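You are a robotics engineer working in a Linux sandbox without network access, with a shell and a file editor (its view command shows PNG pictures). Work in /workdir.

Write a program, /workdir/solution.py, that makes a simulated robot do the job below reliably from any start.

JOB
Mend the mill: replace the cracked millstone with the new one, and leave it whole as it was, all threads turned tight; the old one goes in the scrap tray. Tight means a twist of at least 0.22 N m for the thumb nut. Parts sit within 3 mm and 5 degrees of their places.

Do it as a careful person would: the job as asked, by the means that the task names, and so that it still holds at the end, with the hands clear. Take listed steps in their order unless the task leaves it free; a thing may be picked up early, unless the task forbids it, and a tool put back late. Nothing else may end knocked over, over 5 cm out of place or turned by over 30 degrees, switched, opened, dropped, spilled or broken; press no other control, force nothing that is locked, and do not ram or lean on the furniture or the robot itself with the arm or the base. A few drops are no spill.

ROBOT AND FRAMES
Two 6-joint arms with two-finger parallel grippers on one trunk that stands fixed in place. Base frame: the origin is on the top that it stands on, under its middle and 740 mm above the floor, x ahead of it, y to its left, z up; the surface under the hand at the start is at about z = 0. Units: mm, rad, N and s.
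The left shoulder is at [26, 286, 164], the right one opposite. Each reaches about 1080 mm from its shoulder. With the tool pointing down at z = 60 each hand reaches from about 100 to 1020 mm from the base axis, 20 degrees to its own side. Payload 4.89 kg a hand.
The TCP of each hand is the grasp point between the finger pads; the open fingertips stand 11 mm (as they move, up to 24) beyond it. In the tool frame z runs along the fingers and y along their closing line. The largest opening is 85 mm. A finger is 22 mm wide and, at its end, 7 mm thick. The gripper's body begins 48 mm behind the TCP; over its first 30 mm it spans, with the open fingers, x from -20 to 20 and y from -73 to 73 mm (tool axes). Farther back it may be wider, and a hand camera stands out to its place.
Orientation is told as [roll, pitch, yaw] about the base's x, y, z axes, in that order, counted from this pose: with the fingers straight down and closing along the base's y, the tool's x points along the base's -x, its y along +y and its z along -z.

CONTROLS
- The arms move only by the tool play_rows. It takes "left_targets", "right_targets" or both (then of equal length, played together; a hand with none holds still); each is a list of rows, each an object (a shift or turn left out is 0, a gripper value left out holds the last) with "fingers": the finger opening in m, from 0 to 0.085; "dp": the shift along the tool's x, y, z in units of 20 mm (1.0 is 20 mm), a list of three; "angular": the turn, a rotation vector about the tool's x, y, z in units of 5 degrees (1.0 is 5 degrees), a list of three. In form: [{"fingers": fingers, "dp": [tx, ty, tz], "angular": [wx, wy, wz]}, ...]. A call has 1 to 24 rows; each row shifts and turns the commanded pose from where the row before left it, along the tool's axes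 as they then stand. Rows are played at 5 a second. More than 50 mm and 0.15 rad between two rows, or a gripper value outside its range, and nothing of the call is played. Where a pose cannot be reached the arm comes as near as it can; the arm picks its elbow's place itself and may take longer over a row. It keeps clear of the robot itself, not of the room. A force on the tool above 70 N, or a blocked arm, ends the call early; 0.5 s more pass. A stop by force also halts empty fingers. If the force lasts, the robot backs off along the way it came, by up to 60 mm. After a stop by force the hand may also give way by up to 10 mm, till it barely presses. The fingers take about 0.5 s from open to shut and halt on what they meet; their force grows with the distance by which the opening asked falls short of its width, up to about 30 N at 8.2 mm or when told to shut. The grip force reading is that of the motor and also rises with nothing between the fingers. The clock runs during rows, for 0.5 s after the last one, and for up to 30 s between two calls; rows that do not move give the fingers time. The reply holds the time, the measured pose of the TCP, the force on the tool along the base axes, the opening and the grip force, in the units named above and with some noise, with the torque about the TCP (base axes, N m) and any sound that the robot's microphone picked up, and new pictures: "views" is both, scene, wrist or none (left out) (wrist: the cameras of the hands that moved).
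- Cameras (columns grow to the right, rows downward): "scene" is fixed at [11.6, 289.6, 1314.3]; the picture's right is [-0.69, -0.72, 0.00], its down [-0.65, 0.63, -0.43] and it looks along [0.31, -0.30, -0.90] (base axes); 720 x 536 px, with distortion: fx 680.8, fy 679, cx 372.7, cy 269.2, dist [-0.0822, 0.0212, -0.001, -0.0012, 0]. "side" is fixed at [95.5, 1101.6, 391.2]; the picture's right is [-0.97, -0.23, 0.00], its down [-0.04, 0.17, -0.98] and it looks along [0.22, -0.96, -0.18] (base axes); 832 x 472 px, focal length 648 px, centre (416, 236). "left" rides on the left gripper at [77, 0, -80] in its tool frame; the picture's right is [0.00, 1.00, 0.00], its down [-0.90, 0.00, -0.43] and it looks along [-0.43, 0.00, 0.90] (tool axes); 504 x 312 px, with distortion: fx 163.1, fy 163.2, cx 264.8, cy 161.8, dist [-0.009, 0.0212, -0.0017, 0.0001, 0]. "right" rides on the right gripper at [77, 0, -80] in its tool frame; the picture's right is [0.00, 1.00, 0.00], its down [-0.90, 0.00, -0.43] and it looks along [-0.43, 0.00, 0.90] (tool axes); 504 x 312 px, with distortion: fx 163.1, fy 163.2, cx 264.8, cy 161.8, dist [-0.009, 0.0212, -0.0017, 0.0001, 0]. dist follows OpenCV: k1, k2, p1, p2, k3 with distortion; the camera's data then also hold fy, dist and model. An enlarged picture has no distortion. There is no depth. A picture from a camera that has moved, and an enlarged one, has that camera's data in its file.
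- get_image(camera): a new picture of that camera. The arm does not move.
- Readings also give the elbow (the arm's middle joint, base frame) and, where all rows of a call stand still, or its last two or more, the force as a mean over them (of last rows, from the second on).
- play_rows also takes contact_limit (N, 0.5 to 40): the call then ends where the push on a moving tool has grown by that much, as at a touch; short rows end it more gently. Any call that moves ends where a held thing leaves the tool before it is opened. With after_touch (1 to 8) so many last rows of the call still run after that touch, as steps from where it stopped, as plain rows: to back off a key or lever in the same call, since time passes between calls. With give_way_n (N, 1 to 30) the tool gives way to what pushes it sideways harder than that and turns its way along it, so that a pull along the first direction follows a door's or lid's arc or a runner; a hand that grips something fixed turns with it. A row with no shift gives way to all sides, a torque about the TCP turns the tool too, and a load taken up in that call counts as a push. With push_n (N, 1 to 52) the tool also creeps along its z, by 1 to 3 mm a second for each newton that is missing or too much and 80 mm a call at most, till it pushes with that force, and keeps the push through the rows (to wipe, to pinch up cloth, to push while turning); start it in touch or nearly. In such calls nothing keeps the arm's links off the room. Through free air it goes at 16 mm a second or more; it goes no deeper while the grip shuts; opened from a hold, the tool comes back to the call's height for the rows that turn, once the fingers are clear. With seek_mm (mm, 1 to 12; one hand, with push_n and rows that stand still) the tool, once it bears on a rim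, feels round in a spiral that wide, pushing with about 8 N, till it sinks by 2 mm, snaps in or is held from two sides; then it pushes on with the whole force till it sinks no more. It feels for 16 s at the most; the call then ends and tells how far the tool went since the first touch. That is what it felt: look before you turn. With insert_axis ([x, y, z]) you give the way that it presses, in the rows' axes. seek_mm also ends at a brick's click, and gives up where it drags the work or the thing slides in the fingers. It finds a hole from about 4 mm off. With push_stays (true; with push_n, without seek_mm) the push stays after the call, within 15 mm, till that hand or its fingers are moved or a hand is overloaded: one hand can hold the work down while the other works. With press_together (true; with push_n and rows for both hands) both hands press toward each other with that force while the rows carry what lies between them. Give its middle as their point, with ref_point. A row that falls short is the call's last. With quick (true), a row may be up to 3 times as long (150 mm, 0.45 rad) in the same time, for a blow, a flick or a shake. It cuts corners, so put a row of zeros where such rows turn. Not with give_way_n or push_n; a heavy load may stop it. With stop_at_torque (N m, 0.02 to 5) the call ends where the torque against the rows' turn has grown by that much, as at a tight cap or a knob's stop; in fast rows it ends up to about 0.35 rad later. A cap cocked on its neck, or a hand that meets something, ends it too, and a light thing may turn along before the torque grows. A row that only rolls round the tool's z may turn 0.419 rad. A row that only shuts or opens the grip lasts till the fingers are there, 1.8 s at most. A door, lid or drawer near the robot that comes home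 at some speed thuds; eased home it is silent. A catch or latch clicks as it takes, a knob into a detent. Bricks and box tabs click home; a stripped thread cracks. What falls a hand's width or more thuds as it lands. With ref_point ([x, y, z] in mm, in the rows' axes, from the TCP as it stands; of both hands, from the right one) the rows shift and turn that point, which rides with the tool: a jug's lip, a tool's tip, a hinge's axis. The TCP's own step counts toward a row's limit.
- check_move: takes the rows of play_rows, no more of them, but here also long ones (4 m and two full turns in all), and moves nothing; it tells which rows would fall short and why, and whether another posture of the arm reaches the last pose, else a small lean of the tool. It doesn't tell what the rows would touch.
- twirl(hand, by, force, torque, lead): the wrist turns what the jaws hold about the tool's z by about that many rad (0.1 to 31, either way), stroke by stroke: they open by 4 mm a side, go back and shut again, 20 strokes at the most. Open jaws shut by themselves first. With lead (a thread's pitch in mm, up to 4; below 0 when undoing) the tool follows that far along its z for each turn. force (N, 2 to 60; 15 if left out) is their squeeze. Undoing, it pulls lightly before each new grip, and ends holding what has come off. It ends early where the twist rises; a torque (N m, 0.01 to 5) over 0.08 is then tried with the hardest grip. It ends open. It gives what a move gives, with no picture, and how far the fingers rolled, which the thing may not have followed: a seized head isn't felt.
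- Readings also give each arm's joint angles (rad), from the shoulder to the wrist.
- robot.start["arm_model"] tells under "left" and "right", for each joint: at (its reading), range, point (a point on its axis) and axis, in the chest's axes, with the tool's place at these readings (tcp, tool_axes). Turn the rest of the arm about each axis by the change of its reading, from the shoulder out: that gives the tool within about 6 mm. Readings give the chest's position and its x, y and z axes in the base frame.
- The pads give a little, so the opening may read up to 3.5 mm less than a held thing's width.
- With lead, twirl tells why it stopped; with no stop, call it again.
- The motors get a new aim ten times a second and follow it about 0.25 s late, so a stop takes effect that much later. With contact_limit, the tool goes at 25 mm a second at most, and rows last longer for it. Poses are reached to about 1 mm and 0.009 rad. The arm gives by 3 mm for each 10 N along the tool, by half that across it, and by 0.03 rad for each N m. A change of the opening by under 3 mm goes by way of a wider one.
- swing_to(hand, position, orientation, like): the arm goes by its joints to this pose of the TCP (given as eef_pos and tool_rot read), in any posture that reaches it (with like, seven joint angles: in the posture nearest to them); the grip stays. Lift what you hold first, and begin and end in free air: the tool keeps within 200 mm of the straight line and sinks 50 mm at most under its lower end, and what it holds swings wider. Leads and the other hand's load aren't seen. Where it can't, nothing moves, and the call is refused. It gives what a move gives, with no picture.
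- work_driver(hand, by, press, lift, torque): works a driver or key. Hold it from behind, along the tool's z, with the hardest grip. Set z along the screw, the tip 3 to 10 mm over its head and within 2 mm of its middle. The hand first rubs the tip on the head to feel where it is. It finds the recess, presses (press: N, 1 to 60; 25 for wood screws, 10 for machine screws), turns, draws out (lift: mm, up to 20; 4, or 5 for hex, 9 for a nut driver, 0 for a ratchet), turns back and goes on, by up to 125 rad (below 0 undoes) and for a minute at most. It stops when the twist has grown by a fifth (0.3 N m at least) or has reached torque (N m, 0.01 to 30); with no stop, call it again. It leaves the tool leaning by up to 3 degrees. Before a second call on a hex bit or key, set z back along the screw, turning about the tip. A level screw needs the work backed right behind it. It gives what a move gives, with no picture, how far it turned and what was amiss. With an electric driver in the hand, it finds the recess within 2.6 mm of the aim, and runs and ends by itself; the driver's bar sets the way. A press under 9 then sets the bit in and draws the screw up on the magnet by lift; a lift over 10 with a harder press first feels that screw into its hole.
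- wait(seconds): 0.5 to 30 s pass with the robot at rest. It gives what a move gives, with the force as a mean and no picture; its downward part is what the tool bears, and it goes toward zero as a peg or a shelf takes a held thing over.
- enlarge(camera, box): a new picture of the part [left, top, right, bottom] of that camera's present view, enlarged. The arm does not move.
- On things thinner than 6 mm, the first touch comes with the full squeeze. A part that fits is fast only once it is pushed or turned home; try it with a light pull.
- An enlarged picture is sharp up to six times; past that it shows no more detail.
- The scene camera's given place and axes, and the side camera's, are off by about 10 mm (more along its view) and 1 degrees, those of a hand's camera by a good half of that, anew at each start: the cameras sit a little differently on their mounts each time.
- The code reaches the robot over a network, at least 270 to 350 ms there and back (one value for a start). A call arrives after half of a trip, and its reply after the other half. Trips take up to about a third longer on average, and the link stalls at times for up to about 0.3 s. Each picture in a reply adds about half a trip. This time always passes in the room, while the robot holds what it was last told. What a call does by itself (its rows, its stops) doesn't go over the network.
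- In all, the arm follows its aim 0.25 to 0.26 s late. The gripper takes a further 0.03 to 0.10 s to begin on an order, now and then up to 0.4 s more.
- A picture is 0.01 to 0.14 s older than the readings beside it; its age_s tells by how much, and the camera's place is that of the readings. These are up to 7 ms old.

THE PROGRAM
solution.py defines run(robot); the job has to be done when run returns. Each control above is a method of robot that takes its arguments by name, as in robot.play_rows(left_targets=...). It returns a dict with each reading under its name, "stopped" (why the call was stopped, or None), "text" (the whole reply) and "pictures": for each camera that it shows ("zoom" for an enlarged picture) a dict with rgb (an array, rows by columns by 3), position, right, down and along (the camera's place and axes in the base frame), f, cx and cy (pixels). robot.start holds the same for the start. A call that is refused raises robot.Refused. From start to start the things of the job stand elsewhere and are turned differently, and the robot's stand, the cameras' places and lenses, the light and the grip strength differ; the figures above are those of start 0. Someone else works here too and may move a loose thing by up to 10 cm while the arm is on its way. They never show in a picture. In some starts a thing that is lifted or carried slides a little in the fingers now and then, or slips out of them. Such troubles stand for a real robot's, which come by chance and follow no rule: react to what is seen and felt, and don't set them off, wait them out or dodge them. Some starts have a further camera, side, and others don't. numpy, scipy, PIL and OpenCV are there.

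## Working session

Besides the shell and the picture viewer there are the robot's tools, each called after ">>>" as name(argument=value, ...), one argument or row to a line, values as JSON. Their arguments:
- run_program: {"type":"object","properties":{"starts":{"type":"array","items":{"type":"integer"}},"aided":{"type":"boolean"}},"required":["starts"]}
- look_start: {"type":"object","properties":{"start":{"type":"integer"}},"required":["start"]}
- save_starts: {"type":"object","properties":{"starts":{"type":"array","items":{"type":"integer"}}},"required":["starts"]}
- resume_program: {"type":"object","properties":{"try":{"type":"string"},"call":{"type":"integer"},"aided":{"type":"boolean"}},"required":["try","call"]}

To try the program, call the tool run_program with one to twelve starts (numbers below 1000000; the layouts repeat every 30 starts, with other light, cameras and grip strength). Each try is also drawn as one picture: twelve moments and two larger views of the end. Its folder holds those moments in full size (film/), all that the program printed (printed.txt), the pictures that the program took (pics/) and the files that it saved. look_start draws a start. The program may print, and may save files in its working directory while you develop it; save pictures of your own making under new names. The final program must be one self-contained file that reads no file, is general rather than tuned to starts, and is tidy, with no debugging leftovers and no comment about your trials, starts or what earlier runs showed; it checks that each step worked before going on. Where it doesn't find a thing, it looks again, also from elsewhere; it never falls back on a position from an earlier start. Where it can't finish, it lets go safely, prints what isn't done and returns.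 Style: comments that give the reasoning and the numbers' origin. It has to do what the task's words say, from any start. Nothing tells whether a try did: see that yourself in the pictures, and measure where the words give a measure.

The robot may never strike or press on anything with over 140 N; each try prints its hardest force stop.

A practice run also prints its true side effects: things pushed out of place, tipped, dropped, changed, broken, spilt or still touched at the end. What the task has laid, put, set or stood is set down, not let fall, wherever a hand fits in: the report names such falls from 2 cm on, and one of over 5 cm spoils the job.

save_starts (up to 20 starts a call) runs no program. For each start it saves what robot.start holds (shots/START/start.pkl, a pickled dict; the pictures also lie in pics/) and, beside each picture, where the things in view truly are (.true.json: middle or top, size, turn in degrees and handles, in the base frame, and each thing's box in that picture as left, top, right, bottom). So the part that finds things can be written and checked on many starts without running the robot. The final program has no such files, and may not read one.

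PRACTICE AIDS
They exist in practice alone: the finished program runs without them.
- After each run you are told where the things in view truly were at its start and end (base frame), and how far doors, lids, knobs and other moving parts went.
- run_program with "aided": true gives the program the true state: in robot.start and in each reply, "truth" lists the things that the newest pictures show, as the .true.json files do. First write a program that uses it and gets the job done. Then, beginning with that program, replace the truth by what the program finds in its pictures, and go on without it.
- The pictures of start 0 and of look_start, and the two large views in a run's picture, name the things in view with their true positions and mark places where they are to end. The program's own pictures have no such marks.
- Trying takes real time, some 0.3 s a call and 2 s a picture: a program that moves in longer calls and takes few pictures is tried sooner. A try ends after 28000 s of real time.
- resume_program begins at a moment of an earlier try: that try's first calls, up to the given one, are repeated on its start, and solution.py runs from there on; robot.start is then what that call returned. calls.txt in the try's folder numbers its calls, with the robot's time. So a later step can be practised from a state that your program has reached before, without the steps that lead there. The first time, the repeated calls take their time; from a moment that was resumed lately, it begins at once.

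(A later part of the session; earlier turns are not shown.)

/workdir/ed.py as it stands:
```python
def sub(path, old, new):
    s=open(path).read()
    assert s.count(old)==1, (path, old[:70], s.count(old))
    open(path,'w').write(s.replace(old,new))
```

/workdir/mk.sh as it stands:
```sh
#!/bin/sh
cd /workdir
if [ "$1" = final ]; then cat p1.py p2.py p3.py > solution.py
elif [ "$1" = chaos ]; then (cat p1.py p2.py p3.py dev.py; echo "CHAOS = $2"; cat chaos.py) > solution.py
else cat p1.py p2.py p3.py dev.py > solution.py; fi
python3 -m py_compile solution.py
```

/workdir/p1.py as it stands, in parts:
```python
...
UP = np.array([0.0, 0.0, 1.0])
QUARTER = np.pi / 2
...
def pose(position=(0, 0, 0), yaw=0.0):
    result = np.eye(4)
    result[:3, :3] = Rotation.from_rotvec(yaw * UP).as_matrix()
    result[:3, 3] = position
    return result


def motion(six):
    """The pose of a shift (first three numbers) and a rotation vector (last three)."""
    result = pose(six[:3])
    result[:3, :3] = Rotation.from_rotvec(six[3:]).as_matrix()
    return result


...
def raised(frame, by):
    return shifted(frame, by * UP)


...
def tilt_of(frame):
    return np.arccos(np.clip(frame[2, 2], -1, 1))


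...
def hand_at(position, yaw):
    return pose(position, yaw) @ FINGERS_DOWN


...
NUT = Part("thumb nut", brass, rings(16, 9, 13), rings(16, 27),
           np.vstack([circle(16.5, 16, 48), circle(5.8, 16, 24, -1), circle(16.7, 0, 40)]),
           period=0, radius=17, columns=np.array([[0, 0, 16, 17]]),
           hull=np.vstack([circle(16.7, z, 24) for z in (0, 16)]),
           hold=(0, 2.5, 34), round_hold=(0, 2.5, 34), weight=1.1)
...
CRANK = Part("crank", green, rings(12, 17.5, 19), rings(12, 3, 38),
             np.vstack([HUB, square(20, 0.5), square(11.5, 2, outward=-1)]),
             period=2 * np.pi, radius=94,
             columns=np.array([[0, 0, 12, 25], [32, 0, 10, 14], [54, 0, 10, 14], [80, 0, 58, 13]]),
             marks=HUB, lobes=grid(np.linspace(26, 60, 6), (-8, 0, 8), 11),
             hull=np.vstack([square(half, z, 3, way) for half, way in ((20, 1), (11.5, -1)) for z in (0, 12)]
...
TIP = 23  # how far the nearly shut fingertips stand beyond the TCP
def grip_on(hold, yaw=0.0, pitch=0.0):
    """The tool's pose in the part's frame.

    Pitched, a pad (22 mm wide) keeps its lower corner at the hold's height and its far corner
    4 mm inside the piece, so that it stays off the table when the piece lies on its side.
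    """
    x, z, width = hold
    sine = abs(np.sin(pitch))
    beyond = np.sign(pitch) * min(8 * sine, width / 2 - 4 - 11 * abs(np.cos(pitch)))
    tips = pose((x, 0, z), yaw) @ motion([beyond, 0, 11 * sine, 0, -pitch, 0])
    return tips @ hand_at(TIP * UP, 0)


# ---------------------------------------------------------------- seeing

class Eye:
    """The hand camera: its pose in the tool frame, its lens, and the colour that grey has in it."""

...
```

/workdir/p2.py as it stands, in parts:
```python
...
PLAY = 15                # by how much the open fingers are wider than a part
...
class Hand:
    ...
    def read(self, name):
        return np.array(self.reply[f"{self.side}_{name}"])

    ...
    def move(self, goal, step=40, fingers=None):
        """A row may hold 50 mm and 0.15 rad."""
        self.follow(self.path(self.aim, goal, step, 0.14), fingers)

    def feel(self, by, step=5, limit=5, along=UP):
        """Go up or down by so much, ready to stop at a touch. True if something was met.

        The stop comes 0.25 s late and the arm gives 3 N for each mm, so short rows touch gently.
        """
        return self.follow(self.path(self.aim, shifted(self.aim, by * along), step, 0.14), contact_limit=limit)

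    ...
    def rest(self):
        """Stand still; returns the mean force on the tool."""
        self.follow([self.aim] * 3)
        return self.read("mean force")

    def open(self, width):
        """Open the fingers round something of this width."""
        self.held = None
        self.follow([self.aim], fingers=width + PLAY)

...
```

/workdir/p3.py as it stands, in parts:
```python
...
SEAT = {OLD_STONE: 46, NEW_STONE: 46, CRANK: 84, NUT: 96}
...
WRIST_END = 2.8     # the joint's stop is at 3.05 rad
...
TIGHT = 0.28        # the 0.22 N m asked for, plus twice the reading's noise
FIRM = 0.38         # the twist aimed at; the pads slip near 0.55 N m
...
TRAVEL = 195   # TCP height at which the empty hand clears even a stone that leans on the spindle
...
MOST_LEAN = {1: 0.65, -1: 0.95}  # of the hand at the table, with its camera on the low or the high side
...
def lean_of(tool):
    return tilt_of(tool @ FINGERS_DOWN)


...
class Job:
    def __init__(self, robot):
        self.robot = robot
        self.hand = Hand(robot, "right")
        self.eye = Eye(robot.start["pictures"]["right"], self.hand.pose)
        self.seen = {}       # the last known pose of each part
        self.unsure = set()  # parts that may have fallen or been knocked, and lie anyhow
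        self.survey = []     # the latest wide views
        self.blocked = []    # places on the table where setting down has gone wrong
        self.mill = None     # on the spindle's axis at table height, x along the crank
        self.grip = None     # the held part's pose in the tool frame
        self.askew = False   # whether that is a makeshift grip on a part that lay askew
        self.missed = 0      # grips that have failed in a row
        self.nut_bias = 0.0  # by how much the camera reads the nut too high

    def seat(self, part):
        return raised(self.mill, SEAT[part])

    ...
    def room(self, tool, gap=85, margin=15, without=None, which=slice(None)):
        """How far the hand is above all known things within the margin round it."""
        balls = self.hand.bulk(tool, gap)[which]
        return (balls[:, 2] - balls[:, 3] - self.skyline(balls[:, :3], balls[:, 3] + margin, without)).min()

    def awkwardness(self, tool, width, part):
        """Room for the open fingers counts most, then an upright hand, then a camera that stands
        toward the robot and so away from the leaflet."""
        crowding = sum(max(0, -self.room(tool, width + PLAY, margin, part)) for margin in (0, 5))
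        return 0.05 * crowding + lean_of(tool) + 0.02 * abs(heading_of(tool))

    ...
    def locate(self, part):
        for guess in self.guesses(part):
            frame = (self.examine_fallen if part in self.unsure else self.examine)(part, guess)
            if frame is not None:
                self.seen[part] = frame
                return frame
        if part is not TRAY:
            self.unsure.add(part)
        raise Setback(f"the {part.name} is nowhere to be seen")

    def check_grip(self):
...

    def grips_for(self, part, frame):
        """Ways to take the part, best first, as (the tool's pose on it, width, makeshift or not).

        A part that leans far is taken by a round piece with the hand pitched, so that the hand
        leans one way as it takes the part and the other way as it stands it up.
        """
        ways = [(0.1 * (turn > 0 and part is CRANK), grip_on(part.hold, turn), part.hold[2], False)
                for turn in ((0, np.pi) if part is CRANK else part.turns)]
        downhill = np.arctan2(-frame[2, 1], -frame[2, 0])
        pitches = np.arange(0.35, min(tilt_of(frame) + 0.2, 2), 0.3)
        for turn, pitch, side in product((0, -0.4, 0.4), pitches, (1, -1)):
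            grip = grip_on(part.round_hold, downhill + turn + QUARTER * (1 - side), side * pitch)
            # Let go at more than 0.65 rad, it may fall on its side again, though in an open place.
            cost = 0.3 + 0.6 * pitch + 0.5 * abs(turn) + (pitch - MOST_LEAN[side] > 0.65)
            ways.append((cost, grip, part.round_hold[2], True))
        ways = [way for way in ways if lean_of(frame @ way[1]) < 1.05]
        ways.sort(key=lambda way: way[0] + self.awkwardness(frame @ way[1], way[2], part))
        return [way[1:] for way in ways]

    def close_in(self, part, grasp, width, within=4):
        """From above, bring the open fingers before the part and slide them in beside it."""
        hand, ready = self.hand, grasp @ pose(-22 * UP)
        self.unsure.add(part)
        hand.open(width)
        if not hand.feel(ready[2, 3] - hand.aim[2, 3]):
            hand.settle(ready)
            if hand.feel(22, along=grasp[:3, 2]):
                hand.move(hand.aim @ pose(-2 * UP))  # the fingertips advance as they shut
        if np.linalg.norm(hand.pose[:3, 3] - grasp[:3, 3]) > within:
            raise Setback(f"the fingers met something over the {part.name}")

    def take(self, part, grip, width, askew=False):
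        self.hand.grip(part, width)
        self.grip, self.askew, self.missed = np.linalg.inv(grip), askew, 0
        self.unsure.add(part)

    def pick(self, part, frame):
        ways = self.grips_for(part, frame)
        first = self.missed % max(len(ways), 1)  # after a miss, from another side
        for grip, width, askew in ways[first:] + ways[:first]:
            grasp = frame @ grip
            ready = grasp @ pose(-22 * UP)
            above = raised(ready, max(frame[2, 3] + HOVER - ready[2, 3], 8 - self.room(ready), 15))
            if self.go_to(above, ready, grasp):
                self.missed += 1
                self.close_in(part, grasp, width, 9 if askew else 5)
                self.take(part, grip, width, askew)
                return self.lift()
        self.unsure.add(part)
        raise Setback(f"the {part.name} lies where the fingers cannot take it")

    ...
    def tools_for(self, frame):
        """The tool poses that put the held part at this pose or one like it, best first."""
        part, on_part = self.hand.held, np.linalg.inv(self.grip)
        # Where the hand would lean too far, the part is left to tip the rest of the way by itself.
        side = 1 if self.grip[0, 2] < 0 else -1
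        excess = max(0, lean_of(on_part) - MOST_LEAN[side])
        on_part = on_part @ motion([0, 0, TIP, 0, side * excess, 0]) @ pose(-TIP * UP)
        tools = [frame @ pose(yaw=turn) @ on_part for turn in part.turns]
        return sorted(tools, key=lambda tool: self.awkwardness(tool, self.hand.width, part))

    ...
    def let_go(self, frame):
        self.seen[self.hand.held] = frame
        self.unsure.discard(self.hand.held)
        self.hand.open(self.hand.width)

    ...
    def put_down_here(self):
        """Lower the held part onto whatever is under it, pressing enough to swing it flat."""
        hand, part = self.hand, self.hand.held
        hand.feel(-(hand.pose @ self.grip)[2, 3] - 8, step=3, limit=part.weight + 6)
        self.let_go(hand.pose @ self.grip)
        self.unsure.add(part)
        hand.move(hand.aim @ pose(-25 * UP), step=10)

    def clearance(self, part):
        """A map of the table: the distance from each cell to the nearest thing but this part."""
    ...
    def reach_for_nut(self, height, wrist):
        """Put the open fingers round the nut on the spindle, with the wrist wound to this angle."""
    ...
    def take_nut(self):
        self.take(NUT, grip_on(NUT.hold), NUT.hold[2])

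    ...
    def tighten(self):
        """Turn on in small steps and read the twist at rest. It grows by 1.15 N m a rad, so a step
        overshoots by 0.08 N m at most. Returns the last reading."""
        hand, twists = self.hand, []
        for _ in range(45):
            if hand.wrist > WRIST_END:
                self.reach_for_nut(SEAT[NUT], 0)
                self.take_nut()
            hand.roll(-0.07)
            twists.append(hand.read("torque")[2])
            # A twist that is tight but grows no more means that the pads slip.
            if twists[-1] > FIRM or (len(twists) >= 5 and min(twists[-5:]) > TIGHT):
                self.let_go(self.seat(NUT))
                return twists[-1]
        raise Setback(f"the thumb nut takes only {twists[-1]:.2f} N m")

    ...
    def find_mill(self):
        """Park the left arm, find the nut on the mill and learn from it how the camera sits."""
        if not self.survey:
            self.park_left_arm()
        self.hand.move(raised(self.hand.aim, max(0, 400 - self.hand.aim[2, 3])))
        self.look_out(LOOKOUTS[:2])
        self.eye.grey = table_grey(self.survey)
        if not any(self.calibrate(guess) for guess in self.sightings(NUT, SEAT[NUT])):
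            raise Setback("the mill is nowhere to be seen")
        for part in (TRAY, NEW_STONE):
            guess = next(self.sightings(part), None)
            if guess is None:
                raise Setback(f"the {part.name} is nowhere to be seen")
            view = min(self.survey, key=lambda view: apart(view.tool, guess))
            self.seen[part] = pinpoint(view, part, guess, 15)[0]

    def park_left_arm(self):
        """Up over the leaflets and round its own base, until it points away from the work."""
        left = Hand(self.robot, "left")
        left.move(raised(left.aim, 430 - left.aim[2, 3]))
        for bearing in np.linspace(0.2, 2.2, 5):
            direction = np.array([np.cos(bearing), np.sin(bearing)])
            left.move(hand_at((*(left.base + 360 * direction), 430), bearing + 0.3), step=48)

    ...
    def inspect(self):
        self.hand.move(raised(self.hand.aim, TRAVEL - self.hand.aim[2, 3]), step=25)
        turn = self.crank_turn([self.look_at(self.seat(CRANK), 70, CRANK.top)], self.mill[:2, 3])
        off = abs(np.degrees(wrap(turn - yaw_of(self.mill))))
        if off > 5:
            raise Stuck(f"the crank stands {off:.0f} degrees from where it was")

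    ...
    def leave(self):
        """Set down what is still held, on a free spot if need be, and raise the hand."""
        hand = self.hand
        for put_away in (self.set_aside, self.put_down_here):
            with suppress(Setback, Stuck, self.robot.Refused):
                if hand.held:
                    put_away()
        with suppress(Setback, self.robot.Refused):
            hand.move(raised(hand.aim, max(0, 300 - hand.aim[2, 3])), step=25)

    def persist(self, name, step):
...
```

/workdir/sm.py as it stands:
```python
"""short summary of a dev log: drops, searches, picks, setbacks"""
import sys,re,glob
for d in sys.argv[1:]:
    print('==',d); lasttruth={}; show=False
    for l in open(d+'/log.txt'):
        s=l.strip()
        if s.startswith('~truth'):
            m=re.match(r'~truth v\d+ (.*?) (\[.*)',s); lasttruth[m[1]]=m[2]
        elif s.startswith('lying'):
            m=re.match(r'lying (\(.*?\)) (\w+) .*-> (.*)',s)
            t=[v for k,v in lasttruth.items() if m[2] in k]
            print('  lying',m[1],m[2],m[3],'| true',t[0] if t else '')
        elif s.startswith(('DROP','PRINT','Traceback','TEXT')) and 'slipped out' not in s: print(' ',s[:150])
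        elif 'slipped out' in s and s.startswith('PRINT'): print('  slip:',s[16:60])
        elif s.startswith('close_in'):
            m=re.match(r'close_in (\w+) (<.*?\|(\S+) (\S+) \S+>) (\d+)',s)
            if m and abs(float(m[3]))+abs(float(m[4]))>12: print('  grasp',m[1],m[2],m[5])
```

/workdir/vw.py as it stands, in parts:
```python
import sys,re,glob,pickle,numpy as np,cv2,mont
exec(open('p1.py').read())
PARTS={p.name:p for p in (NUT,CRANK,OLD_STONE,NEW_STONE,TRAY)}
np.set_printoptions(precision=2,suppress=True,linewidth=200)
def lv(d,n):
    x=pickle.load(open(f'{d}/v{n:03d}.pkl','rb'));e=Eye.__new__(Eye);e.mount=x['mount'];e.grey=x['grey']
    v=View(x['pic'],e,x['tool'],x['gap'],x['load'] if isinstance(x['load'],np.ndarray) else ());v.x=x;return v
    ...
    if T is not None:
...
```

```bash
cd /workdir && python3 sm.py runs/023_start* | cut -c1-160 | awk '!s[$0]++'
```

```text
== runs/023_start12
  DROP crank <203.8 -10.2 82.8|y-90 t2> d=117
  slip: take off the crank: the crank slipped out of
  lying (v12 v13 v14) crank (<194.8 -16.1 23.7|y-132 t91> 0.78 0.98) | true [150.0, -24.0, 18.0] -131.0 91 [-10.0, 45.0]
  lying (v25 v26 v27) crank (<191.4 -107.9 0.9|y-85 t2> 0.89 1.05) | true [194.0, -144.0, 29.0] -85.0 0 [0.0, 58.0]
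  PRINT Could not fit the crank: the fingers met something over the crank.
  lying (v30 v31 v32) crank (<191.2 -107.8 1.1|y-85 t1> 0.92 1.06) | true [194.0, -144.0, 29.0] -85.0 0 [0.0, 58.0]
  DROP crank <242.9 -68.4 70.0|y-87 t0> d=97
  slip: fit the crank: the crank slipped out of the 
  lying (v35 v36 v37) crank (<138.0 -65.8 23.2|y-54 t91> 0.64 0.97) | true [136.0, -111.0, 18.0] -53.0 91 [-10.0, 45.0]
  lying (v40 v41 v42) crank (<191.6 -109.9 0.9|y-86 t1> 0.87 1.06) | true [194.0, -146.0, 29.0] -86.0 0 [0.0, 58.0]
  lying (v45 v46 v47) crank (<191.5 -110.0 0.9|y-86 t2> 0.91 1.08) | true [194.0, -146.0, 29.0] -86.0 0 [0.0, 58.0]
  lying (v50 v51 v52) crank (<191.5 -109.9 0.5|y-86 t2> 0.90 1.07) | true [194.0, -146.0, 29.0] -86.0 0 [0.0, 58.0]
  lying (v55 v56 v57) crank (<192.1 -109.8 0.5|y-86 t3> 0.89 1.00) | true [194.0, -146.0, 29.0] -86.0 0 [0.0, 58.0]
  lying (v60 v61 v62) crank (<191.5 -110.1 1.3|y-85 t1> 0.92 1.06) | true [194.0, -146.0, 29.0] -86.0 0 [0.0, 58.0]
  PRINT The thumb nut is tight at 0.45 N m.
  PRINT The mill is mended.
== runs/023_start4
  DROP crank <303.4 40.2 122.0|y-90 t0> d=17
  lying (v22 v23 v24) crank (<477.3 80.1 70.6|y-84 t88> 0.47 0.30) | true [176.0, -263.0, 29.0] -37.0 0 [0.0, 58.0]
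  lying (v25 v26 v27) crank (<483.6 -140.4 163.4|-63.3 -58.4 108.2> 0.38 0.11) | true [176.0, -263.0, 29.0] -37.0 0 [0.0, 58.0]
  lying (v28 v29 v30) crank (<481.0 67.2 1.7|y-124 t88> 0.52 0.30) | true [176.0, -263.0, 29.0] -37.0 0 [0.0, 58.0]
  lying (v31 v32 v33) crank (<493.7 60.1 -2.3|y140 t95> 0.47 0.29) | true [176.0, -263.0, 29.0] -37.0 0 [0.0, 58.0]
  lying (v34 v35 v36) crank (<478.5 82.4 57.2|y-77 t86> 0.53 0.34) | true [176.0, -263.0, 29.0] -37.0 0 [0.0, 58.0]
  lying (v39 v40 v41) crank (<147.0 -240.1 -0.2|y-37 t3> 0.77 0.95) | true [176.0, -263.0, 29.0] -37.0 0 [0.0, 58.0]
  PRINT Could not fit the crank: the crank lies where the fingers cannot take it.
  lying (v44 v45 v46) crank (<146.9 -240.5 0.5|y-36 t4> 0.86 0.94) | true [176.0, -263.0, 29.0] -37.0 0 [0.0, 58.0]
  lying (v49 v50 v51) crank (<146.9 -240.7 0.6|y-36 t3> 0.79 0.94) | true [176.0, -263.0, 29.0] -37.0 0 [0.0, 58.0]
  lying (v54 v55 v56) crank (<146.9 -240.5 0.3|y-36 t3> 0.81 0.95) | true [176.0, -263.0, 29.0] -37.0 0 [0.0, 58.0]
  lying (v59 v60 v61) crank (<146.5 -240.7 0.2|y-36 t2> 0.78 0.95) | true [176.0, -263.0, 29.0] -37.0 0 [0.0, 58.0]
  lying (v64 v65 v66) crank (<146.7 -240.9 0.7|y-36 t2> 0.81 0.94) | true [176.0, -263.0, 29.0] -37.0 0 [0.0, 58.0]
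  lying (v69 v70 v71) crank (<146.8 -240.7 0.4|y-36 t3> 0.77 0.93) | true [176.0, -263.0, 29.0] -37.0 0 [0.0, 58.0]
  PRINT Stopped: eight tries failed. Not done: fit the crank, screw the thumb nut tight, check the mill.
== runs/023_start5
  DROP crank <203.8 -60.0 82.8|y-90 t2> d=117
  lying (v12 v13 v14) crank (<184.4 -36.2 20.7|y-114 t90> 0.66 1.06) | true [144.0, -58.0, 18.0] -113.0 91 [-10.0, 45.0]
  lying (v26 v27 v28) crank (<144.7 -139.9 -1.8|y-87 t0> 0.90 1.08) | true [146.0, -176.0, 29.0] -87.0 0 [0.0, 58.0]
  DROP crank <288.1 -74.2 122.0|y-90 t0> d=35
  lying (v31 v32 v33) crank (<128.5 -162.2 24.4|-52.5 10.5 134.5> 0.81 1.12) | true [172.0, -174.0, 16.0] -46.0 127 [-28.0, 59.0]
  grasp crank <205.4 -193.9 34.6|-19.6 21.9 43.2> 24
  lying (v36 v37 v38) crank (<277.9 159.4 22.5|y-101 t90> 0.60 1.18) | true [299.0, 119.0, 18.0] -102.0 91 [-10.0, 45.0]
  TEXT right hand out of reach, approached as far as the arm can: row 2 (row 2: the arm would meet the robot's body; short by 3.0 mm and 0.0 rad)
  PRINT Could not fit the crank: the arm cannot reach that far.
  TEXT right hand out of reach, approached as far as the arm can: row 1 (row 1: the arm would meet the robot's body; short by 7.0 mm and 0.0 rad)
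  TEXT right hand out of reach, approached as far as the arm can: row 1 (row 1: the arm would meet the robot's body; short by 8.0 mm and 0.0 rad)
== runs/023_start8
  DROP crank <217.6 -45.8 68.1|y-109 t0> d=109
  lying (v25 v26 v27) crank (<211.8 -26.2 9.5|y-99 t24> 0.80 1.01) | true [195.0, -61.0, 34.0] -98.0 22 [-3.0, 71.0]
  lying (v30 v31 v32) crank (<157.4 -95.0 2.4|y-90 t1> 0.77 1.05) | true [158.0, -131.0, 29.0] -90.0 0 [0.0, 58.0]
  DROP crank <304.4 -18.7 122.0|y-90 t0> d=18
  lying (v35 v36 v37) crank (<338.5 -223.9 37.0|-44.1 8.4 -69.3> 0.69 1.07) | true [306.0, -195.0, 20.0] 110.0 136 [-22.0, 63.0]
  grasp crank <275.2 -151.3 33.3|-23.4 -46.4 12.8> 24
  PRINT Could not fit the crank: the fingers shut to 29 mm, which is not the crank.
  lying (v40 v41 v42) crank (<343.1 -218.5 37.1|-44.5 8.6 -67.4> 0.66 1.03) | true [310.0, -190.0, 20.0] 112.0 135 [-22.0, 62.0]
  grasp crank <280.8 -146.5 40.3|-18.6 -29.8 6.9> 24
  lying (v45 v46 v47) crank (<344.2 -214.6 37.0|-44.5 8.5 -67.5> 0.70 1.04) | true [311.0, -186.0, 20.0] 112.0 135 [-23.0, 62.0]
  grasp crank <282.1 -142.6 40.1|-18.6 -29.9 6.9> 24
  lying (v50 v51 v52) crank (<345.5 -209.7 37.0|-44.4 8.3 -67.3> 0.72 1.04) | true [312.0, -182.0, 20.0] 112.0 135 [-23.0, 62.0]
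  grasp crank <283.1 -137.9 39.8|18.5 30.0 -172.8> 24
  lying (v55 v56 v57) crank (<346.8 -205.1 36.9|-44.8 8.8 -67.2> 0.70 1.05) | true [313.0, -177.0, 20.0] 112.0 135 [-23.0, 62.0]
  grasp crank <285.0 -140.0 41.5|0.0 -28.5 14.0> 24
  lying (v60 v61 v62) crank (<334.0 -167.7 96.0|y92 t95> 0.48 0.44) | true [328.0, -169.0, 17.0] 105.0 138 [-29.0, 64.0]
  lying (v63 v64 v65) crank (<356.6 -202.0 33.5|-41.2 12.4 -74.1> 0.71 0.98) | true [328.0, -169.0, 17.0] 105.0 138 [-29.0, 64.0]
  grasp crank <300.0 -128.2 34.9|0.0 -48.5 2.1> 24
== runs/023_start9
  DROP crank <353.3 31.3 123.4|y-90 t7> d=19
  lying (v12 v13 v14) crank (<308.7 -33.3 41.6|y-45 t91> 0.65 1.03) | true [312.0, -77.0, 28.0] -44.0 93 [-12.0, 68.0]
  lying (v27 v28 v29) crank (<212.2 107.8 -1.3|y177 t1> 0.79 0.91) | true [176.0, 109.0, 29.0] 177.0 0 [0.0, 58.0]
  DROP crank <273.0 83.3 68.3|y75 t0> d=107
  lying (v32 v33 v34) crank (<262.6 97.9 8.8|y86 t25> 0.76 0.95) | true [253.0, 136.0, 34.0] 85.0 25 [-4.0, 71.0]
  PRINT Could not fit the crank: the fingers shut to 0 mm, which is not the crank.
  lying (v37 v38 v39) crank (<239.1 180.9 0.2|y101 t1> 0.73 0.91) | true [233.0, 217.0, 29.0] 101.0 0 [0.0, 58.0]
  PRINT The thumb nut is tight at 0.50 N m.
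```

```bash
cd /workdir && echo A; grep -A9 "lying (v25" runs/023_start12/log.txt | cut -c1-170;  grep -A9 "lying (v60" runs/023_start12/log.txt | cut -c1-170; grep "truth.*nut" runs/023_start12/log.txt | sed -n 2,3p; echo C; grep -A22 "lying (v36" runs/023_start5/log.txt | cut -c1-170; echo E; grep -A9 "lying (v32" runs/023_start9/log.txt | cut -c1-170; python3 vw.py runs/023_start12 25 26 27 runs/023_start8 35 36 37 runs/023_start9 32 33
```

```text
A
     lying (v25 v26 v27) crank [ 189.5  -111.28   12.  ] -> (<191.4 -107.9 0.9|y-85 t2> 0.89 1.05)
   pick crank <191.4 -107.9 0.0|y-85 t0>  [t354 <189.9 -112.3 195.8|0.0 0.1 90.1> F[-0.  1. -0.] g85.3]
     close_in crank <191.4 -107.9 24.0|0.0 0.0 -84.7> 40 5  [t368 <193.2 -107.3 106.2|0.0 -0.1 -84.7> F[ 1. -0. -0.] g85.3]
       feel -59.00  -> False t372 <191.0 -107.8 46.0|0.0 -0.1 -84.7> F[ 0. -0.  0.] g55.1
       feel 22 along=[ 0.  0. -1.] -> True t375 <191.8 -109.7 29.7|0.2 -0.1 -84.7> F[-0.  0.  0.] g55.1
       !! close_in Setback('the fingers met something over the crank') t376 <191.7 -108.4 31.3|0.1 0.0 -84.7> F[ 0. -0.  0.] g55.1
     !! pick Setback('the fingers met something over the crank') t376 <191.7 -108.4 31.3|0.1 0.0 -84.7> F[ 0. -0.  0.] g55.1
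   !! fit_crank Setback('the fingers met something over the crank') t376 <191.7 -108.4 31.3|0.1 0.0 -84.7> F[ 0. -0.  0.] g55.1
 PRINT Could not fit the crank: the fingers met something over the crank.
 recover the fingers met something over the crank  [t376 <191.7 -108.4 31.3|0.1 0.0 -84.7> F[ 0. -0.  0.] g55.1]
     lying (v60 v61 v62) crank [ 194.14 -113.77   12.  ] -> (<191.5 -110.1 1.3|y-85 t1> 0.92 1.06)
   pick crank <191.5 -110.1 0.0|y-85 t0>  [t677 <193.9 -113.7 195.5|0.1 -0.1 90.0> F[ 0. -0.  1.] g84.9]
     close_in crank <191.5 -110.1 24.0|0.0 0.0 -85.4> 40 5  [t690 <193.6 -108.0 105.5|-0.2 -0.3 -85.4> F[ 0. -0. -1.] g84.9]
       feel -59.00  -> False t695 <191.2 -110.3 46.6|-0.2 -0.2 -85.4> F[0. 0. 1.] g55.1
       feel 22 along=[ 0.  0. -1.] -> True t698 <190.3 -109.9 25.9|-0.2 -0.2 -85.4> F[-2. -0.  1.] g55.1
     grip crank 40  -> None t702 <191.6 -109.6 28.5|-0.2 -0.2 -85.4> F[ 0. -0.  1.] g39.9
   slide_on <320.6 -10.0 84.0|y-90 t0>  [t702 <191.6 -109.6 28.5|-0.2 -0.2 -85.4> F[ 0. -0.  1.] g39.9]
     ~truth v63 mill crank [321.0, -46.0, 146.0] -90.0 0 [117.0, 175.0]
     in_hand v63 crank <-0.0 0.0 24.0|0.0 0.0 0.0>  -> (<-0.4 -0.1 28.5|-0.5 0.7 -0.1> 0.92) 
     feel -28 step=2 -> False t712 <321.1 -9.1 122.4|-0.6 -0.7 -89.6> F[-0.  0. -1.] g39.9
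     ~truth v9 thumb nut [325.0, 152.0, 75.0] 149.0 0 [67.0, 83.0]
     ~truth v10 thumb nut [325.0, 151.0, 8.0] 149.0 0 [0.0, 16.0]
C
     lying (v36 v37 v38) crank [279.6   89.24  24.  ] -> (<277.9 159.4 22.5|y-101 t90> 0.60 1.18)
   pick crank <277.9 159.4 22.5|y-101 t90>  [t474 <281.5 89.8 193.7|-0.1 0.0 90.6> F[-0.  0.  1.] g85.3]
     close_in crank <297.0 74.4 28.3|-0.0 -1.6 168.6> 24 9  [t486 <299.4 75.4 126.1|0.1 -1.9 168.8> F[-0.  0. -1.] g85.3]
       feel -77.20  -> False t492 <298.9 74.8 50.2|0.0 -1.8 168.8> F[0. 0. 0.] g39.6
       feel 22 along=[-0.03  0.01 -1.  ] -> False t496 <297.2 74.9 28.4|0.0 -1.3 168.8> F[ 0.  0. -0.] g39.6
     grip crank 24  -> None t498 <297.2 74.8 28.6|0.0 -1.3 168.8> F[1. 0. 1.] g23.4
   free_spot   -> <290.0 155.0 0.0|y-90 t0> 
   set_down <290.0 155.0 0.0|y-90 t0>  [t498 <297.2 74.8 28.6|0.0 -1.3 168.8> F[1. 0. 1.] g23.4]
     put_down_here   [t503 <279.9 76.7 116.4|0.3 54.6 173.7> F[-0.  1. -1.] g23.4]
       feel -91.41 step=3 limit=7.70 -> True t510 <280.0 76.8 46.4|0.4 54.4 173.7> F[-0.  1.  1.] g23.4
       TEXT right hand out of reach, approached as far as the arm can: row 2 (row 2: the arm would meet the robot's body; short by 3.0 mm and 0.0 rad)
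       !! put_down_here Setback('the arm cannot reach that far') t513 <269.1 78.4 54.2|0.3 54.4 173.7> F[-0.  1.  0.] g39.1
     !! set_down Setback('the arm cannot reach that far') t513 <269.1 78.4 54.2|0.3 54.4 173.7> F[-0.  1.  0.] g39.1
   !! fit_crank Setback('the arm cannot reach that far') t513 <269.1 78.4 54.2|0.3 54.4 173.7> F[-0.  1.  0.] g39.1
 PRINT Could not fit the crank: the arm cannot reach that far.
 recover the arm cannot reach that far  [t513 <269.1 78.4 54.2|0.3 54.4 173.7> F[-0.  1.  0.] g39.1]
   TEXT right hand out of reach, approached as far as the arm can: row 1 (row 1: the arm would meet the robot's body; short by 7.0 mm and 0.0 rad)
   !! recover Setback('the arm cannot reach that far') t514 <268.3 78.5 55.2|0.4 54.4 173.7> F[ 0.  1. -1.] g39.1
 PRINT Could not fit the crank: the arm cannot reach that far.
 recover the arm cannot reach that far  [t514 <268.3 78.5 55.2|0.4 54.4 173.7> F[ 0.  1. -1.] g39.1]
   TEXT right hand out of reach, approached as far as the arm can: row 1 (row 1: the arm would meet the robot's body; short by 8.0 mm and 0.0 rad)
   !! recover Setback('the arm cannot reach that far') t515 <268.5 78.5 55.2|0.4 54.4 173.7> F[-0. -0. -0.] g39.1
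 PRINT Could not fit the crank: the arm cannot reach that far.
E
     lying (v32 v33 v34) crank [255.9  97.4  12. ] -> (<262.6 97.9 8.8|y86 t25> 0.76 0.95)
   pick crank <262.6 97.9 8.8|y86 t25>  [t419 <256.9 95.1 194.3|0.0 -0.1 90.5> F[ 0. -0.  1.] g85.7]
     close_in crank <256.3 178.9 56.4|0.0 -5.3 -6.0> 24 9  [t431 <250.8 176.9 111.5|-0.1 -5.2 -5.6> F[ 0.  0. -0.] g85.7]
       feel -35.41  -> False t435 <254.3 176.8 77.5|-0.1 -5.2 -5.6> F[ 0. -0.  0.] g39.7
       feel 22 along=[ 0.09 -0.01 -1.  ] -> False t439 <257.1 178.5 56.2|-0.1 -5.2 -6.1> F[-0.  1.  0.] g39.7
     !! grip Setback('the fingers shut to 0 mm, which is not the crank') t443 <256.9 178.5 56.2|-0.1 -5.2 -6.1> F[ 1. -0. -0.] g38.8
     !! pick Setback('the fingers shut to 0 mm, which is not the crank') t443 <256.9 178.5 56.2|-0.1 -5.2 -6.1> F[ 1. -0. -0.] g38.8
   !! fit_crank Setback('the fingers shut to 0 mm, which is not the crank') t443 <256.9 178.5 56.2|-0.1 -5.2 -6.1> F[ 1. -0. -0.] g38.8
 PRINT Could not fit the crank: the fingers shut to 0 mm, which is not the crank.
 recover the fingers shut to 0 mm, which is not the crank  [t443 <256.9 178.5 56.2|-0.1 -5.2 -6.1> F[ 1. -0. -0.] g38.8]
```

View /workdir/v/a.png

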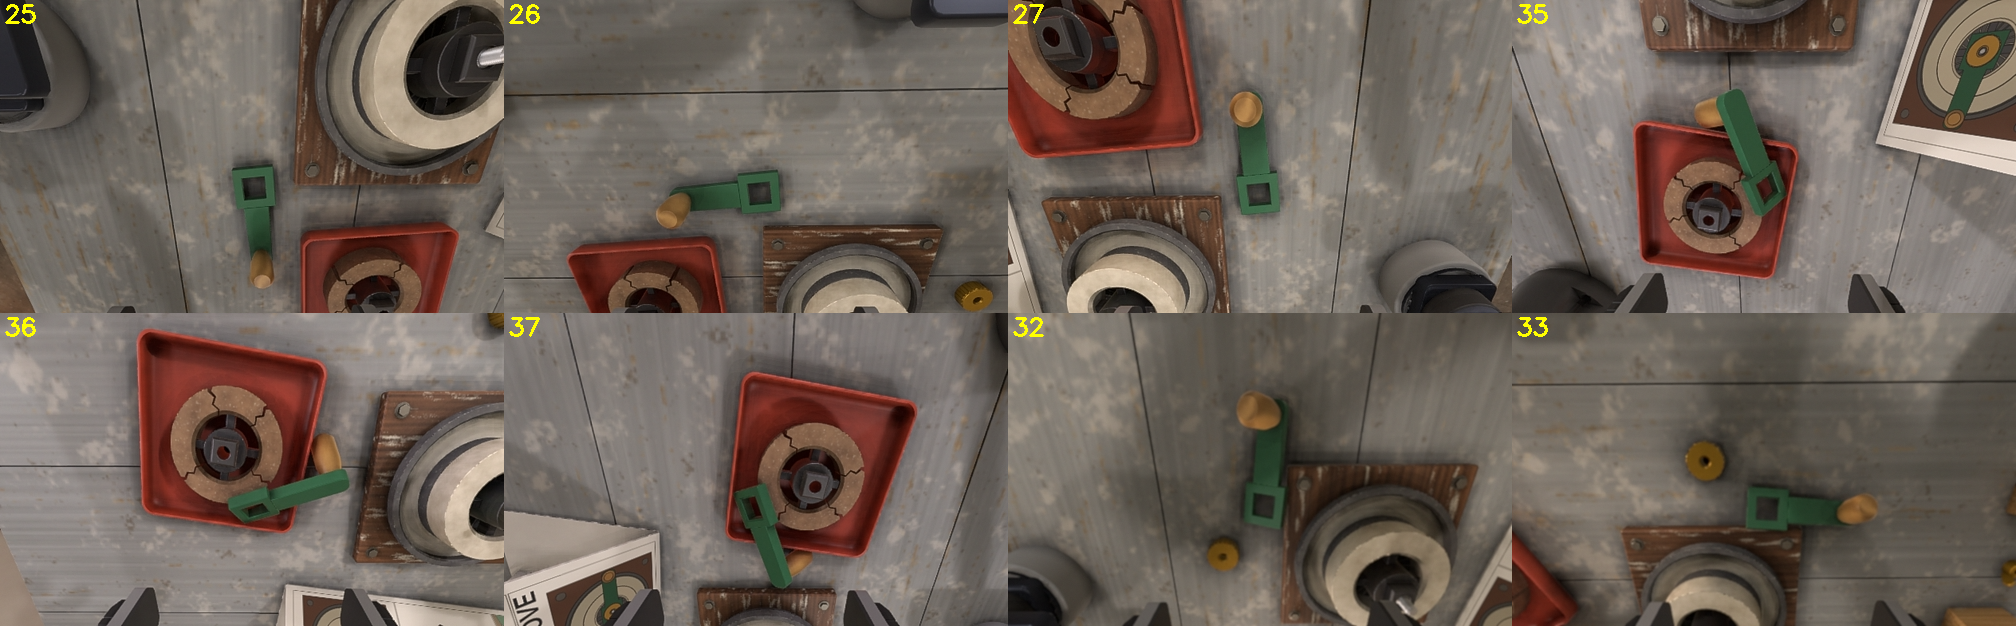

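```bash
cd /workdir && python3 - <<'EOF'
from ed import sub
s=open('p3.py').read()
a=s.index('    def grips_for('); b=s.index('    def close_in(')
s=s[:a]+'''    def grips_for(self, part, frame):
        """Ways to take the part, best first, as (the tool's pose on it, width, makeshift or not).

        A part that leans far is taken by a round piece with the hand pitched, so that the hand
        leans one way as it takes the part and the other way as it stands it up. Costs are in rad.
        """
        ways = [(0.1 * (turn > 0 and part is CRANK), grip_on(part.hold, turn), part.hold[2], False)
                for turn in ((0, np.pi) if part is CRANK else part.turns)]
        downhill, tilt = np.arctan2(-frame[2, 1], -frame[2, 0]), tilt_of(frame)
        pitches = np.arange(0.05, np.clip(tilt + 0.2, 0.7, 2), 0.3)
        for turn, pitch, side in product(np.arange(-8, 8) * np.pi / 8, pitches, (1, -1)):
            grip = grip_on(part.round_hold, downhill + turn + QUARTER * (1 - side), side * pitch)
            may_topple = pitch - MOST_LEAN[side] > 0.65  # the crank tips over at 0.85 rad
            cost = 0.35 + 0.6 * pitch + 0.5 * abs(turn) * np.sin(tilt) + may_topple
            ways.append((cost, grip, part.round_hold[2], True))
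        if part is CRANK:
            ways += [(2, grip, width, True) for grip, width in ARM_GRIPS]

        def total(way):
            tool = frame @ way[1]
            misses = sum(np.linalg.norm(tool[:3, 3] - miss[:3, 3]) < 20 and abs(tool[:3, 1] @ miss[:3, 1]) > 0.9
                         for miss in self.missed)
            return way[0] + self.awkwardness(tool, way[2], part) + 0.8 * misses

        ways = sorted((way for way in ways if lean_of(frame @ way[1]) < 1.05), key=total)
        return [way[1:] for way in ways]

'''+s[b:]
open('p3.py','w').write(s)
sub('p1.py','''    return tips @ hand_at(TIP * UP, 0)
''','''    return tips @ hand_at(TIP * UP, 0)


# The last resort for a fallen crank: its arm, from the underside or either edge, as (grip, width).
ARM_GRIPS = [(motion([40, 0, 5, roll, 0, 0]) @ hand_at((TIP - 3) * UP, yaw), width)
             for roll, width in ((np.pi, 26), (QUARTER, 10), (-QUARTER, 10)) for yaw in (0, np.pi)]
''')
sub('p3.py','''        crowding = sum(max(0, -self.room(tool, width + PLAY, margin, part)) for margin in (0, 5))
''','''        crowding = sum(max(0, -self.room(tool, gap, margin, part)) for gap, margin in ((width, 0), (width + PLAY, 3)))
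''')
sub('p3.py','''"""Room for the open fingers counts most''','''"""Room for the fingers counts most''')
sub('p3.py','''        self.missed = 0      # grips that have failed in a row''','''        self.missed = []     # tool poses at which a grip has failed since the last good one''')
sub('p3.py','np.linalg.inv(grip), askew, 0','np.linalg.inv(grip), askew, []')
sub('p3.py','''        ways = self.grips_for(part, frame)
        first = self.missed % max(len(ways), 1)  # after a miss, from another side
        for grip, width, askew in ways[first:] + ways[:first]:
''','''        for grip, width, askew in self.grips_for(part, frame):
''')
sub('p3.py','self.missed += 1','self.missed.append(grasp)')
sub('p3.py','''        # Where the hand would lean too far, the part is left to tip the rest of the way by itself.
''','''        if any(np.allclose(on_part, grip) for grip, _ in ARM_GRIPS):
            on_part = hand_at((40, 0, 40), 0)  # by its arm, the crank is only moved into the open
        # Where the hand would lean too far, the part is left to tip the rest of the way by itself.
''')
sub('p3.py','''        self.unsure.add(part)
        hand.move(hand.aim @ pose(-25 * UP), step=10)
''','''        self.unsure.add(part)
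        hand.withdraw()
''')
sub('p3.py','''            hand.move(hand.aim @ pose(-25 * UP), step=10)
            hand.move(raised(hand.aim, max(0, TRAVEL - hand.aim[2, 3])), step=25)
''','''            hand.withdraw()
            hand.rise_to(TRAVEL)
''')
sub('p3.py','''            hand.move(raised(hand.aim, max(0, 300 - hand.aim[2, 3])), step=25)
''','''            hand.rise_to(300)
''')
sub('p3.py','''        self.hand.move(raised(self.hand.aim, TRAVEL - self.hand.aim[2, 3]), step=25)
''','''        self.hand.rise_to(TRAVEL)
''')
sub('p3.py','''        self.hand.move(raised(self.hand.aim, max(0, 400 - self.hand.aim[2, 3])))
''','''        self.hand.rise_to(400)
''')
sub('p3.py','''        left.move(raised(left.aim, 430 - left.aim[2, 3]))
''','''        left.rise_to(430)
''')
sub('p2.py','''    def feel(self, by''','''    def rise_to(self, height):
        self.move(raised(self.aim, max(0, height - self.aim[2, 3])), step=25)

    def withdraw(self):
        """Draw the fingers back along their length, as far as the arm can."""
        with suppress(Setback):
            self.move(self.aim @ pose(-25 * UP), step=10)

    def feel(self, by''')
sub('p3.py','''        """Turn on in small steps and read the twist at rest. It grows by 1.15 N m a rad, so a step
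        overshoots by 0.08 N m at most. Returns the last reading."""
        hand, twists = self.hand, []
        for _ in range(45):
            if hand.wrist > WRIST_END:
                self.reach_for_nut(SEAT[NUT], 0)
                self.take_nut()
            hand.roll(-0.07)
            twists.append(hand.read("torque")[2])
            # A twist that is tight but grows no more means that the pads slip.
            if twists[-1] > FIRM or (len(twists) >= 5 and min(twists[-5:]) > TIGHT):
                self.let_go(self.seat(NUT))
                return twists[-1]
''','''        """Turn on in small steps and read the twist at rest. It grows by up to 2 N m a rad, so a
        step overshoots by 0.1 N m at most. Returns the last reading."""
        hand, twists = self.hand, []
        for _ in range(60):
            hand.rest()
            twists.append(hand.read("torque")[2])
            # A twist that is tight but grows no more means that the pads slip.
            if twists[-1] > FIRM or (len(twists) >= 6 and min(twists[-6:]) > TIGHT):
                self.let_go(self.seat(NUT))
                return twists[-1]
            if hand.wrist > WRIST_END:
                self.reach_for_nut(SEAT[NUT], 0)
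                self.take_nut()
            hand.roll(-0.05)
''')
EOF
./mk.sh chaos 'dict(n=2, p=0.7, d=(12,125), seed=0, parts=lambda: (CRANK,))' && echo ok
```

```text
ok
```

>>> run_program(
  starts=[4,5,8,12,13,14],
  aided=true,
)

```text
start 4: the program ran to its end; ended at 728 s after 442 calls; force stops 0; side effects: none; picture: runs/024_start4/film.png
truly, at the start (base frame, mm): new millstone middle [215.0, 246.0, 25.0], turned -175.0 degrees; mill crank middle [321.0, 4.0, 113.0], turned -90.0 degrees; thumb nut middle [320.0, 40.0, 104.0], turned -90.0 degrees; cracked millstone middle [320.0, 40.0, 71.0], turned -90.0 degrees; scrap tray top [324.0, -225.0, 4.0], turned -66.0 degrees; press spindle middle [380.0, 365.0, 56.0], turned -90.0 degrees; leaflet middle [575.0, -37.0, 133.0], turned -88.0 degrees; spindle holder middle [380.0, 365.0, 18.0], turned -90.0 degrees; pressing block middle [380.0, 470.0, 18.0], turned -90.0 degrees; leaflet middle [594.0, 660.0, 133.0], turned -90.0 degrees; scrap tray middle [324.0, -225.0, 13.0], turned -66.0 degrees; wing nut middle [286.0, 385.0, 12.0], turned -50.0 degrees; wing nut middle [286.0, 470.0, 12.0], turned -90.0 degrees
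truly, at the end (base frame, mm): new millstone middle [321.0, 40.0, 71.0], turned 180.0 degrees; mill crank middle [321.0, 4.0, 113.0], turned -91.0 degrees; thumb nut middle [320.0, 40.0, 104.0], turned 124.0 degrees; cracked millstone middle [328.0, -224.0, 29.0], turned -66.0 degrees; scrap tray top [324.0, -225.0, 4.0], turned -66.0 degrees; leaflet middle [575.0, -37.0, 133.0], turned -88.0 degrees; scrap tray middle [324.0, -225.0, 13.0], turned -66.0 degrees; press spindle middle [380.0, 365.0, 56.0], turned -90.0 degrees; spindle holder middle [380.0, 365.0, 18.0], turned -90.0 degrees
Could not put the cracked millstone in the scrap tray: the cracked millstone slipped out of the fingers.
Could not put the cracked millstone in the scrap tray: the cracked millstone slipped out of the fingers.
Could not fit the crank: the crank slipped out of the fingers.
Could not fit the crank: the crank slipped out of the fingers.
The thumb nut is tight at 0.43 N m.
The mill is mended.

start 5: the program ran to its end; ended at 803 s after 443 calls; force stops 0; side effects: none; picture: runs/024_start5/film.png
truly, at the start (base frame, mm): new millstone middle [238.0, 88.0, 25.0], turned -31.0 degrees; mill crank middle [321.0, -96.0, 113.0], turned -90.0 degrees; thumb nut middle [321.0, -60.0, 104.0], turned -90.0 degrees; cracked millstone middle [321.0, -60.0, 71.0], turned -90.0 degrees; scrap tray top [259.0, -290.0, 4.0], turned -82.0 degrees; leaflet middle [546.0, -122.0, 133.0], turned -89.0 degrees; press spindle middle [380.0, 265.0, 56.0], turned -90.0 degrees; spindle holder middle [380.0, 265.0, 18.0], turned -90.0 degrees
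truly, at the end (base frame, mm): new millstone middle [320.0, -59.0, 71.0], turned -1.0 degrees; mill crank middle [319.0, -96.0, 113.0], turned -93.0 degrees; thumb nut middle [321.0, -60.0, 104.0], turned 133.0 degrees; cracked millstone middle [261.0, -291.0, 29.0], turned -81.0 degrees; scrap tray top [259.0, -291.0, 4.0], turned -81.0 degrees; leaflet middle [546.0, -122.0, 133.0], turned -89.0 degrees; scrap tray middle [259.0, -291.0, 13.0], turned -81.0 degrees; press spindle middle [380.0, 265.0, 56.0], turned -90.0 degrees; spindle holder middle [380.0, 265.0, 18.0], turned -90.0 degrees
Could not take off the crank: the crank slipped out of the fingers.
Could not fit the crank: the crank slipped out of the fingers.
Could not fit the crank: the fingers shut to 0 mm, which is not the crank.
The thumb nut is tight at 0.59 N m.
The mill is mended.

start 8: the program ran to its end; ended at 617 s after 371 calls; force stops 0; side effects: none; picture: runs/024_start8/film.png
truly, at the start (base frame, mm): new millstone middle [375.0, 190.0, 25.0], turned 95.0 degrees; mill crank middle [321.0, -46.0, 113.0], turned -90.0 degrees; thumb nut middle [320.0, -10.0, 104.0], turned -90.0 degrees; cracked millstone middle [320.0, -10.0, 71.0], turned -90.0 degrees; scrap tray top [280.0, -245.0, 4.0], turned -101.0 degrees; leaflet middle [572.0, 10.0, 133.0], turned -98.0 degrees; press spindle middle [380.0, 315.0, 56.0], turned -90.0 degrees; spindle holder middle [380.0, 315.0, 18.0], turned -90.0 degrees; scrap tray middle [280.0, -245.0, 13.0], turned -101.0 degrees
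truly, at the end (base frame, mm): new millstone middle [321.0, -10.0, 71.0], turned 90.0 degrees; mill crank middle [320.0, -46.0, 113.0], turned -91.0 degrees; thumb nut middle [320.0, -10.0, 104.0], turned 126.0 degrees; cracked millstone middle [281.0, -248.0, 29.0], turned -100.0 degrees; scrap tray top [280.0, -249.0, 4.0], turned -100.0 degrees; leaflet middle [572.0, 10.0, 133.0], turned -98.0 degrees; scrap tray middle [280.0, -249.0, 13.0], turned -100.0 degrees; press spindle middle [380.0, 315.0, 56.0], turned -90.0 degrees; spindle holder middle [380.0, 315.0, 18.0], turned -90.0 degrees
Could not fit the crank: the crank slipped out of the fingers.
Could not fit the crank: the crank slipped out of the fingers.
The thumb nut is tight at 0.47 N m.
The mill is mended.

start 12: the program ran to its end; ended at 491 s after 324 calls; force stops 0; side effects: fm crank is still touched; picture: runs/024_start12/film.png
truly, at the start (base frame, mm): new millstone middle [204.0, 174.0, 25.0], turned -51.0 degrees; mill crank middle [321.0, -46.0, 113.0], turned -90.0 degrees; thumb nut middle [320.0, -10.0, 104.0], turned -90.0 degrees; cracked millstone middle [320.0, -10.0, 71.0], turned -90.0 degrees; scrap tray top [325.0, -233.0, 4.0], turned -86.0 degrees; leaflet middle [567.0, 34.0, 133.0], turned -98.0 degrees; press spindle middle [380.0, 315.0, 56.0], turned -90.0 degrees; spindle holder middle [380.0, 315.0, 18.0], turned -90.0 degrees; scrap tray middle [325.0, -233.0, 13.0], turned -86.0 degrees; pressing block middle [380.0, 420.0, 18.0], turned -90.0 degrees
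truly, at the end (base frame, mm): new millstone middle [321.0, -10.0, 71.0], turned -90.0 degrees; mill crank middle [165.0, -147.0, 288.0], turned -93.0 degrees; thumb nut middle [324.0, 143.0, 8.0], turned 155.0 degrees; cracked millstone middle [326.0, -234.0, 29.0], turned -86.0 degrees; scrap tray top [325.0, -233.0, 4.0], turned -86.0 degrees; scrap tray middle [325.0, -233.0, 13.0], turned -86.0 degrees
Could not take off the crank: the crank slipped out of the fingers.
Could not fit the crank: the crank slipped out of the fingers.
Could not fit the crank: the arm cannot reach that far.
Stopped: there is no room on the table for the crank. Not done: fit the crank, screw the thumb nut tight, check the mill.

start 13: the program ran to its end; ended at 571 s after 355 calls; force stops 0; side effects: none; picture: runs/024_start13/film.png
truly, at the start (base frame, mm): new millstone middle [296.0, 207.0, 25.0], turned -66.0 degrees; mill crank middle [371.0, -46.0, 113.0], turned -90.0 degrees; thumb nut middle [370.0, -10.0, 104.0], turned -90.0 degrees; cracked millstone middle [370.0, -10.0, 71.0], turned -90.0 degrees; scrap tray top [393.0, -273.0, 4.0], turned -103.0 degrees; press spindle middle [430.0, 315.0, 56.0], turned -90.0 degrees; spindle holder middle [430.0, 315.0, 18.0], turned -90.0 degrees; leaflet middle [626.0, -99.0, 133.0], turned -92.0 degrees; scrap tray middle [393.0, -273.0, 13.0], turned -103.0 degrees; pressing block middle [430.0, 420.0, 18.0], turned -90.0 degrees; wing nut middle [336.0, 335.0, 12.0], turned -50.0 degrees; wing nut middle [336.0, 420.0, 12.0], turned -90.0 degrees
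truly, at the end (base frame, mm): new millstone middle [370.0, -9.0, 71.0], turned -90.0 degrees; mill crank middle [370.0, -46.0, 113.0], turned -91.0 degrees; thumb nut middle [370.0, -10.0, 104.0], turned 132.0 degrees; cracked millstone middle [395.0, -274.0, 29.0], turned -103.0 degrees; scrap tray top [393.0, -273.0, 4.0], turned -103.0 degrees; leaflet middle [626.0, -99.0, 133.0], turned -92.0 degrees; press spindle middle [430.0, 315.0, 56.0], turned -90.0 degrees; scrap tray middle [393.0, -273.0, 13.0], turned -103.0 degrees; spindle holder middle [430.0, 315.0, 18.0], turned -90.0 degrees
The thumb nut is tight at 0.41 N m.
The mill is mended.

start 14: the program ran to its end; ended at 558 s after 330 calls; force stops 0; side effects: none; picture: runs/024_start14/film.png
truly, at the start (base frame, mm): new millstone middle [388.0, 225.0, 25.0], turned 112.0 degrees; mill crank middle [321.0, 4.0, 113.0], turned -90.0 degrees; thumb nut middle [320.0, 40.0, 104.0], turned -90.0 degrees; cracked millstone middle [320.0, 40.0, 71.0], turned -90.0 degrees; scrap tray top [295.0, -186.0, 4.0], turned -94.0 degrees; press spindle middle [380.0, 365.0, 56.0], turned -90.0 degrees; leaflet middle [586.0, 47.0, 133.0], turned -93.0 degrees; spindle holder middle [380.0, 365.0, 18.0], turned -90.0 degrees; pressing block middle [380.0, 470.0, 18.0], turned -90.0 degrees; wing nut middle [286.0, 385.0, 12.0], turned -50.0 degrees
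truly, at the end (base frame, mm): new millstone middle [321.0, 41.0, 71.0], turned 90.0 degrees; mill crank middle [321.0, 5.0, 113.0], turned -91.0 degrees; thumb nut middle [320.0, 40.0, 104.0], turned 111.0 degrees; cracked millstone middle [295.0, -200.0, 29.0], turned -96.0 degrees; scrap tray top [295.0, -198.0, 4.0], turned -96.0 degrees; leaflet middle [586.0, 47.0, 133.0], turned -93.0 degrees; scrap tray middle [295.0, -198.0, 13.0], turned -96.0 degrees; press spindle middle [380.0, 365.0, 56.0], turned -90.0 degrees; spindle holder middle [380.0, 365.0, 18.0], turned -90.0 degrees
Could not take off the crank: the crank slipped out of the fingers.
The thumb nut is tight at 0.48 N m.
The mill is mended.
```

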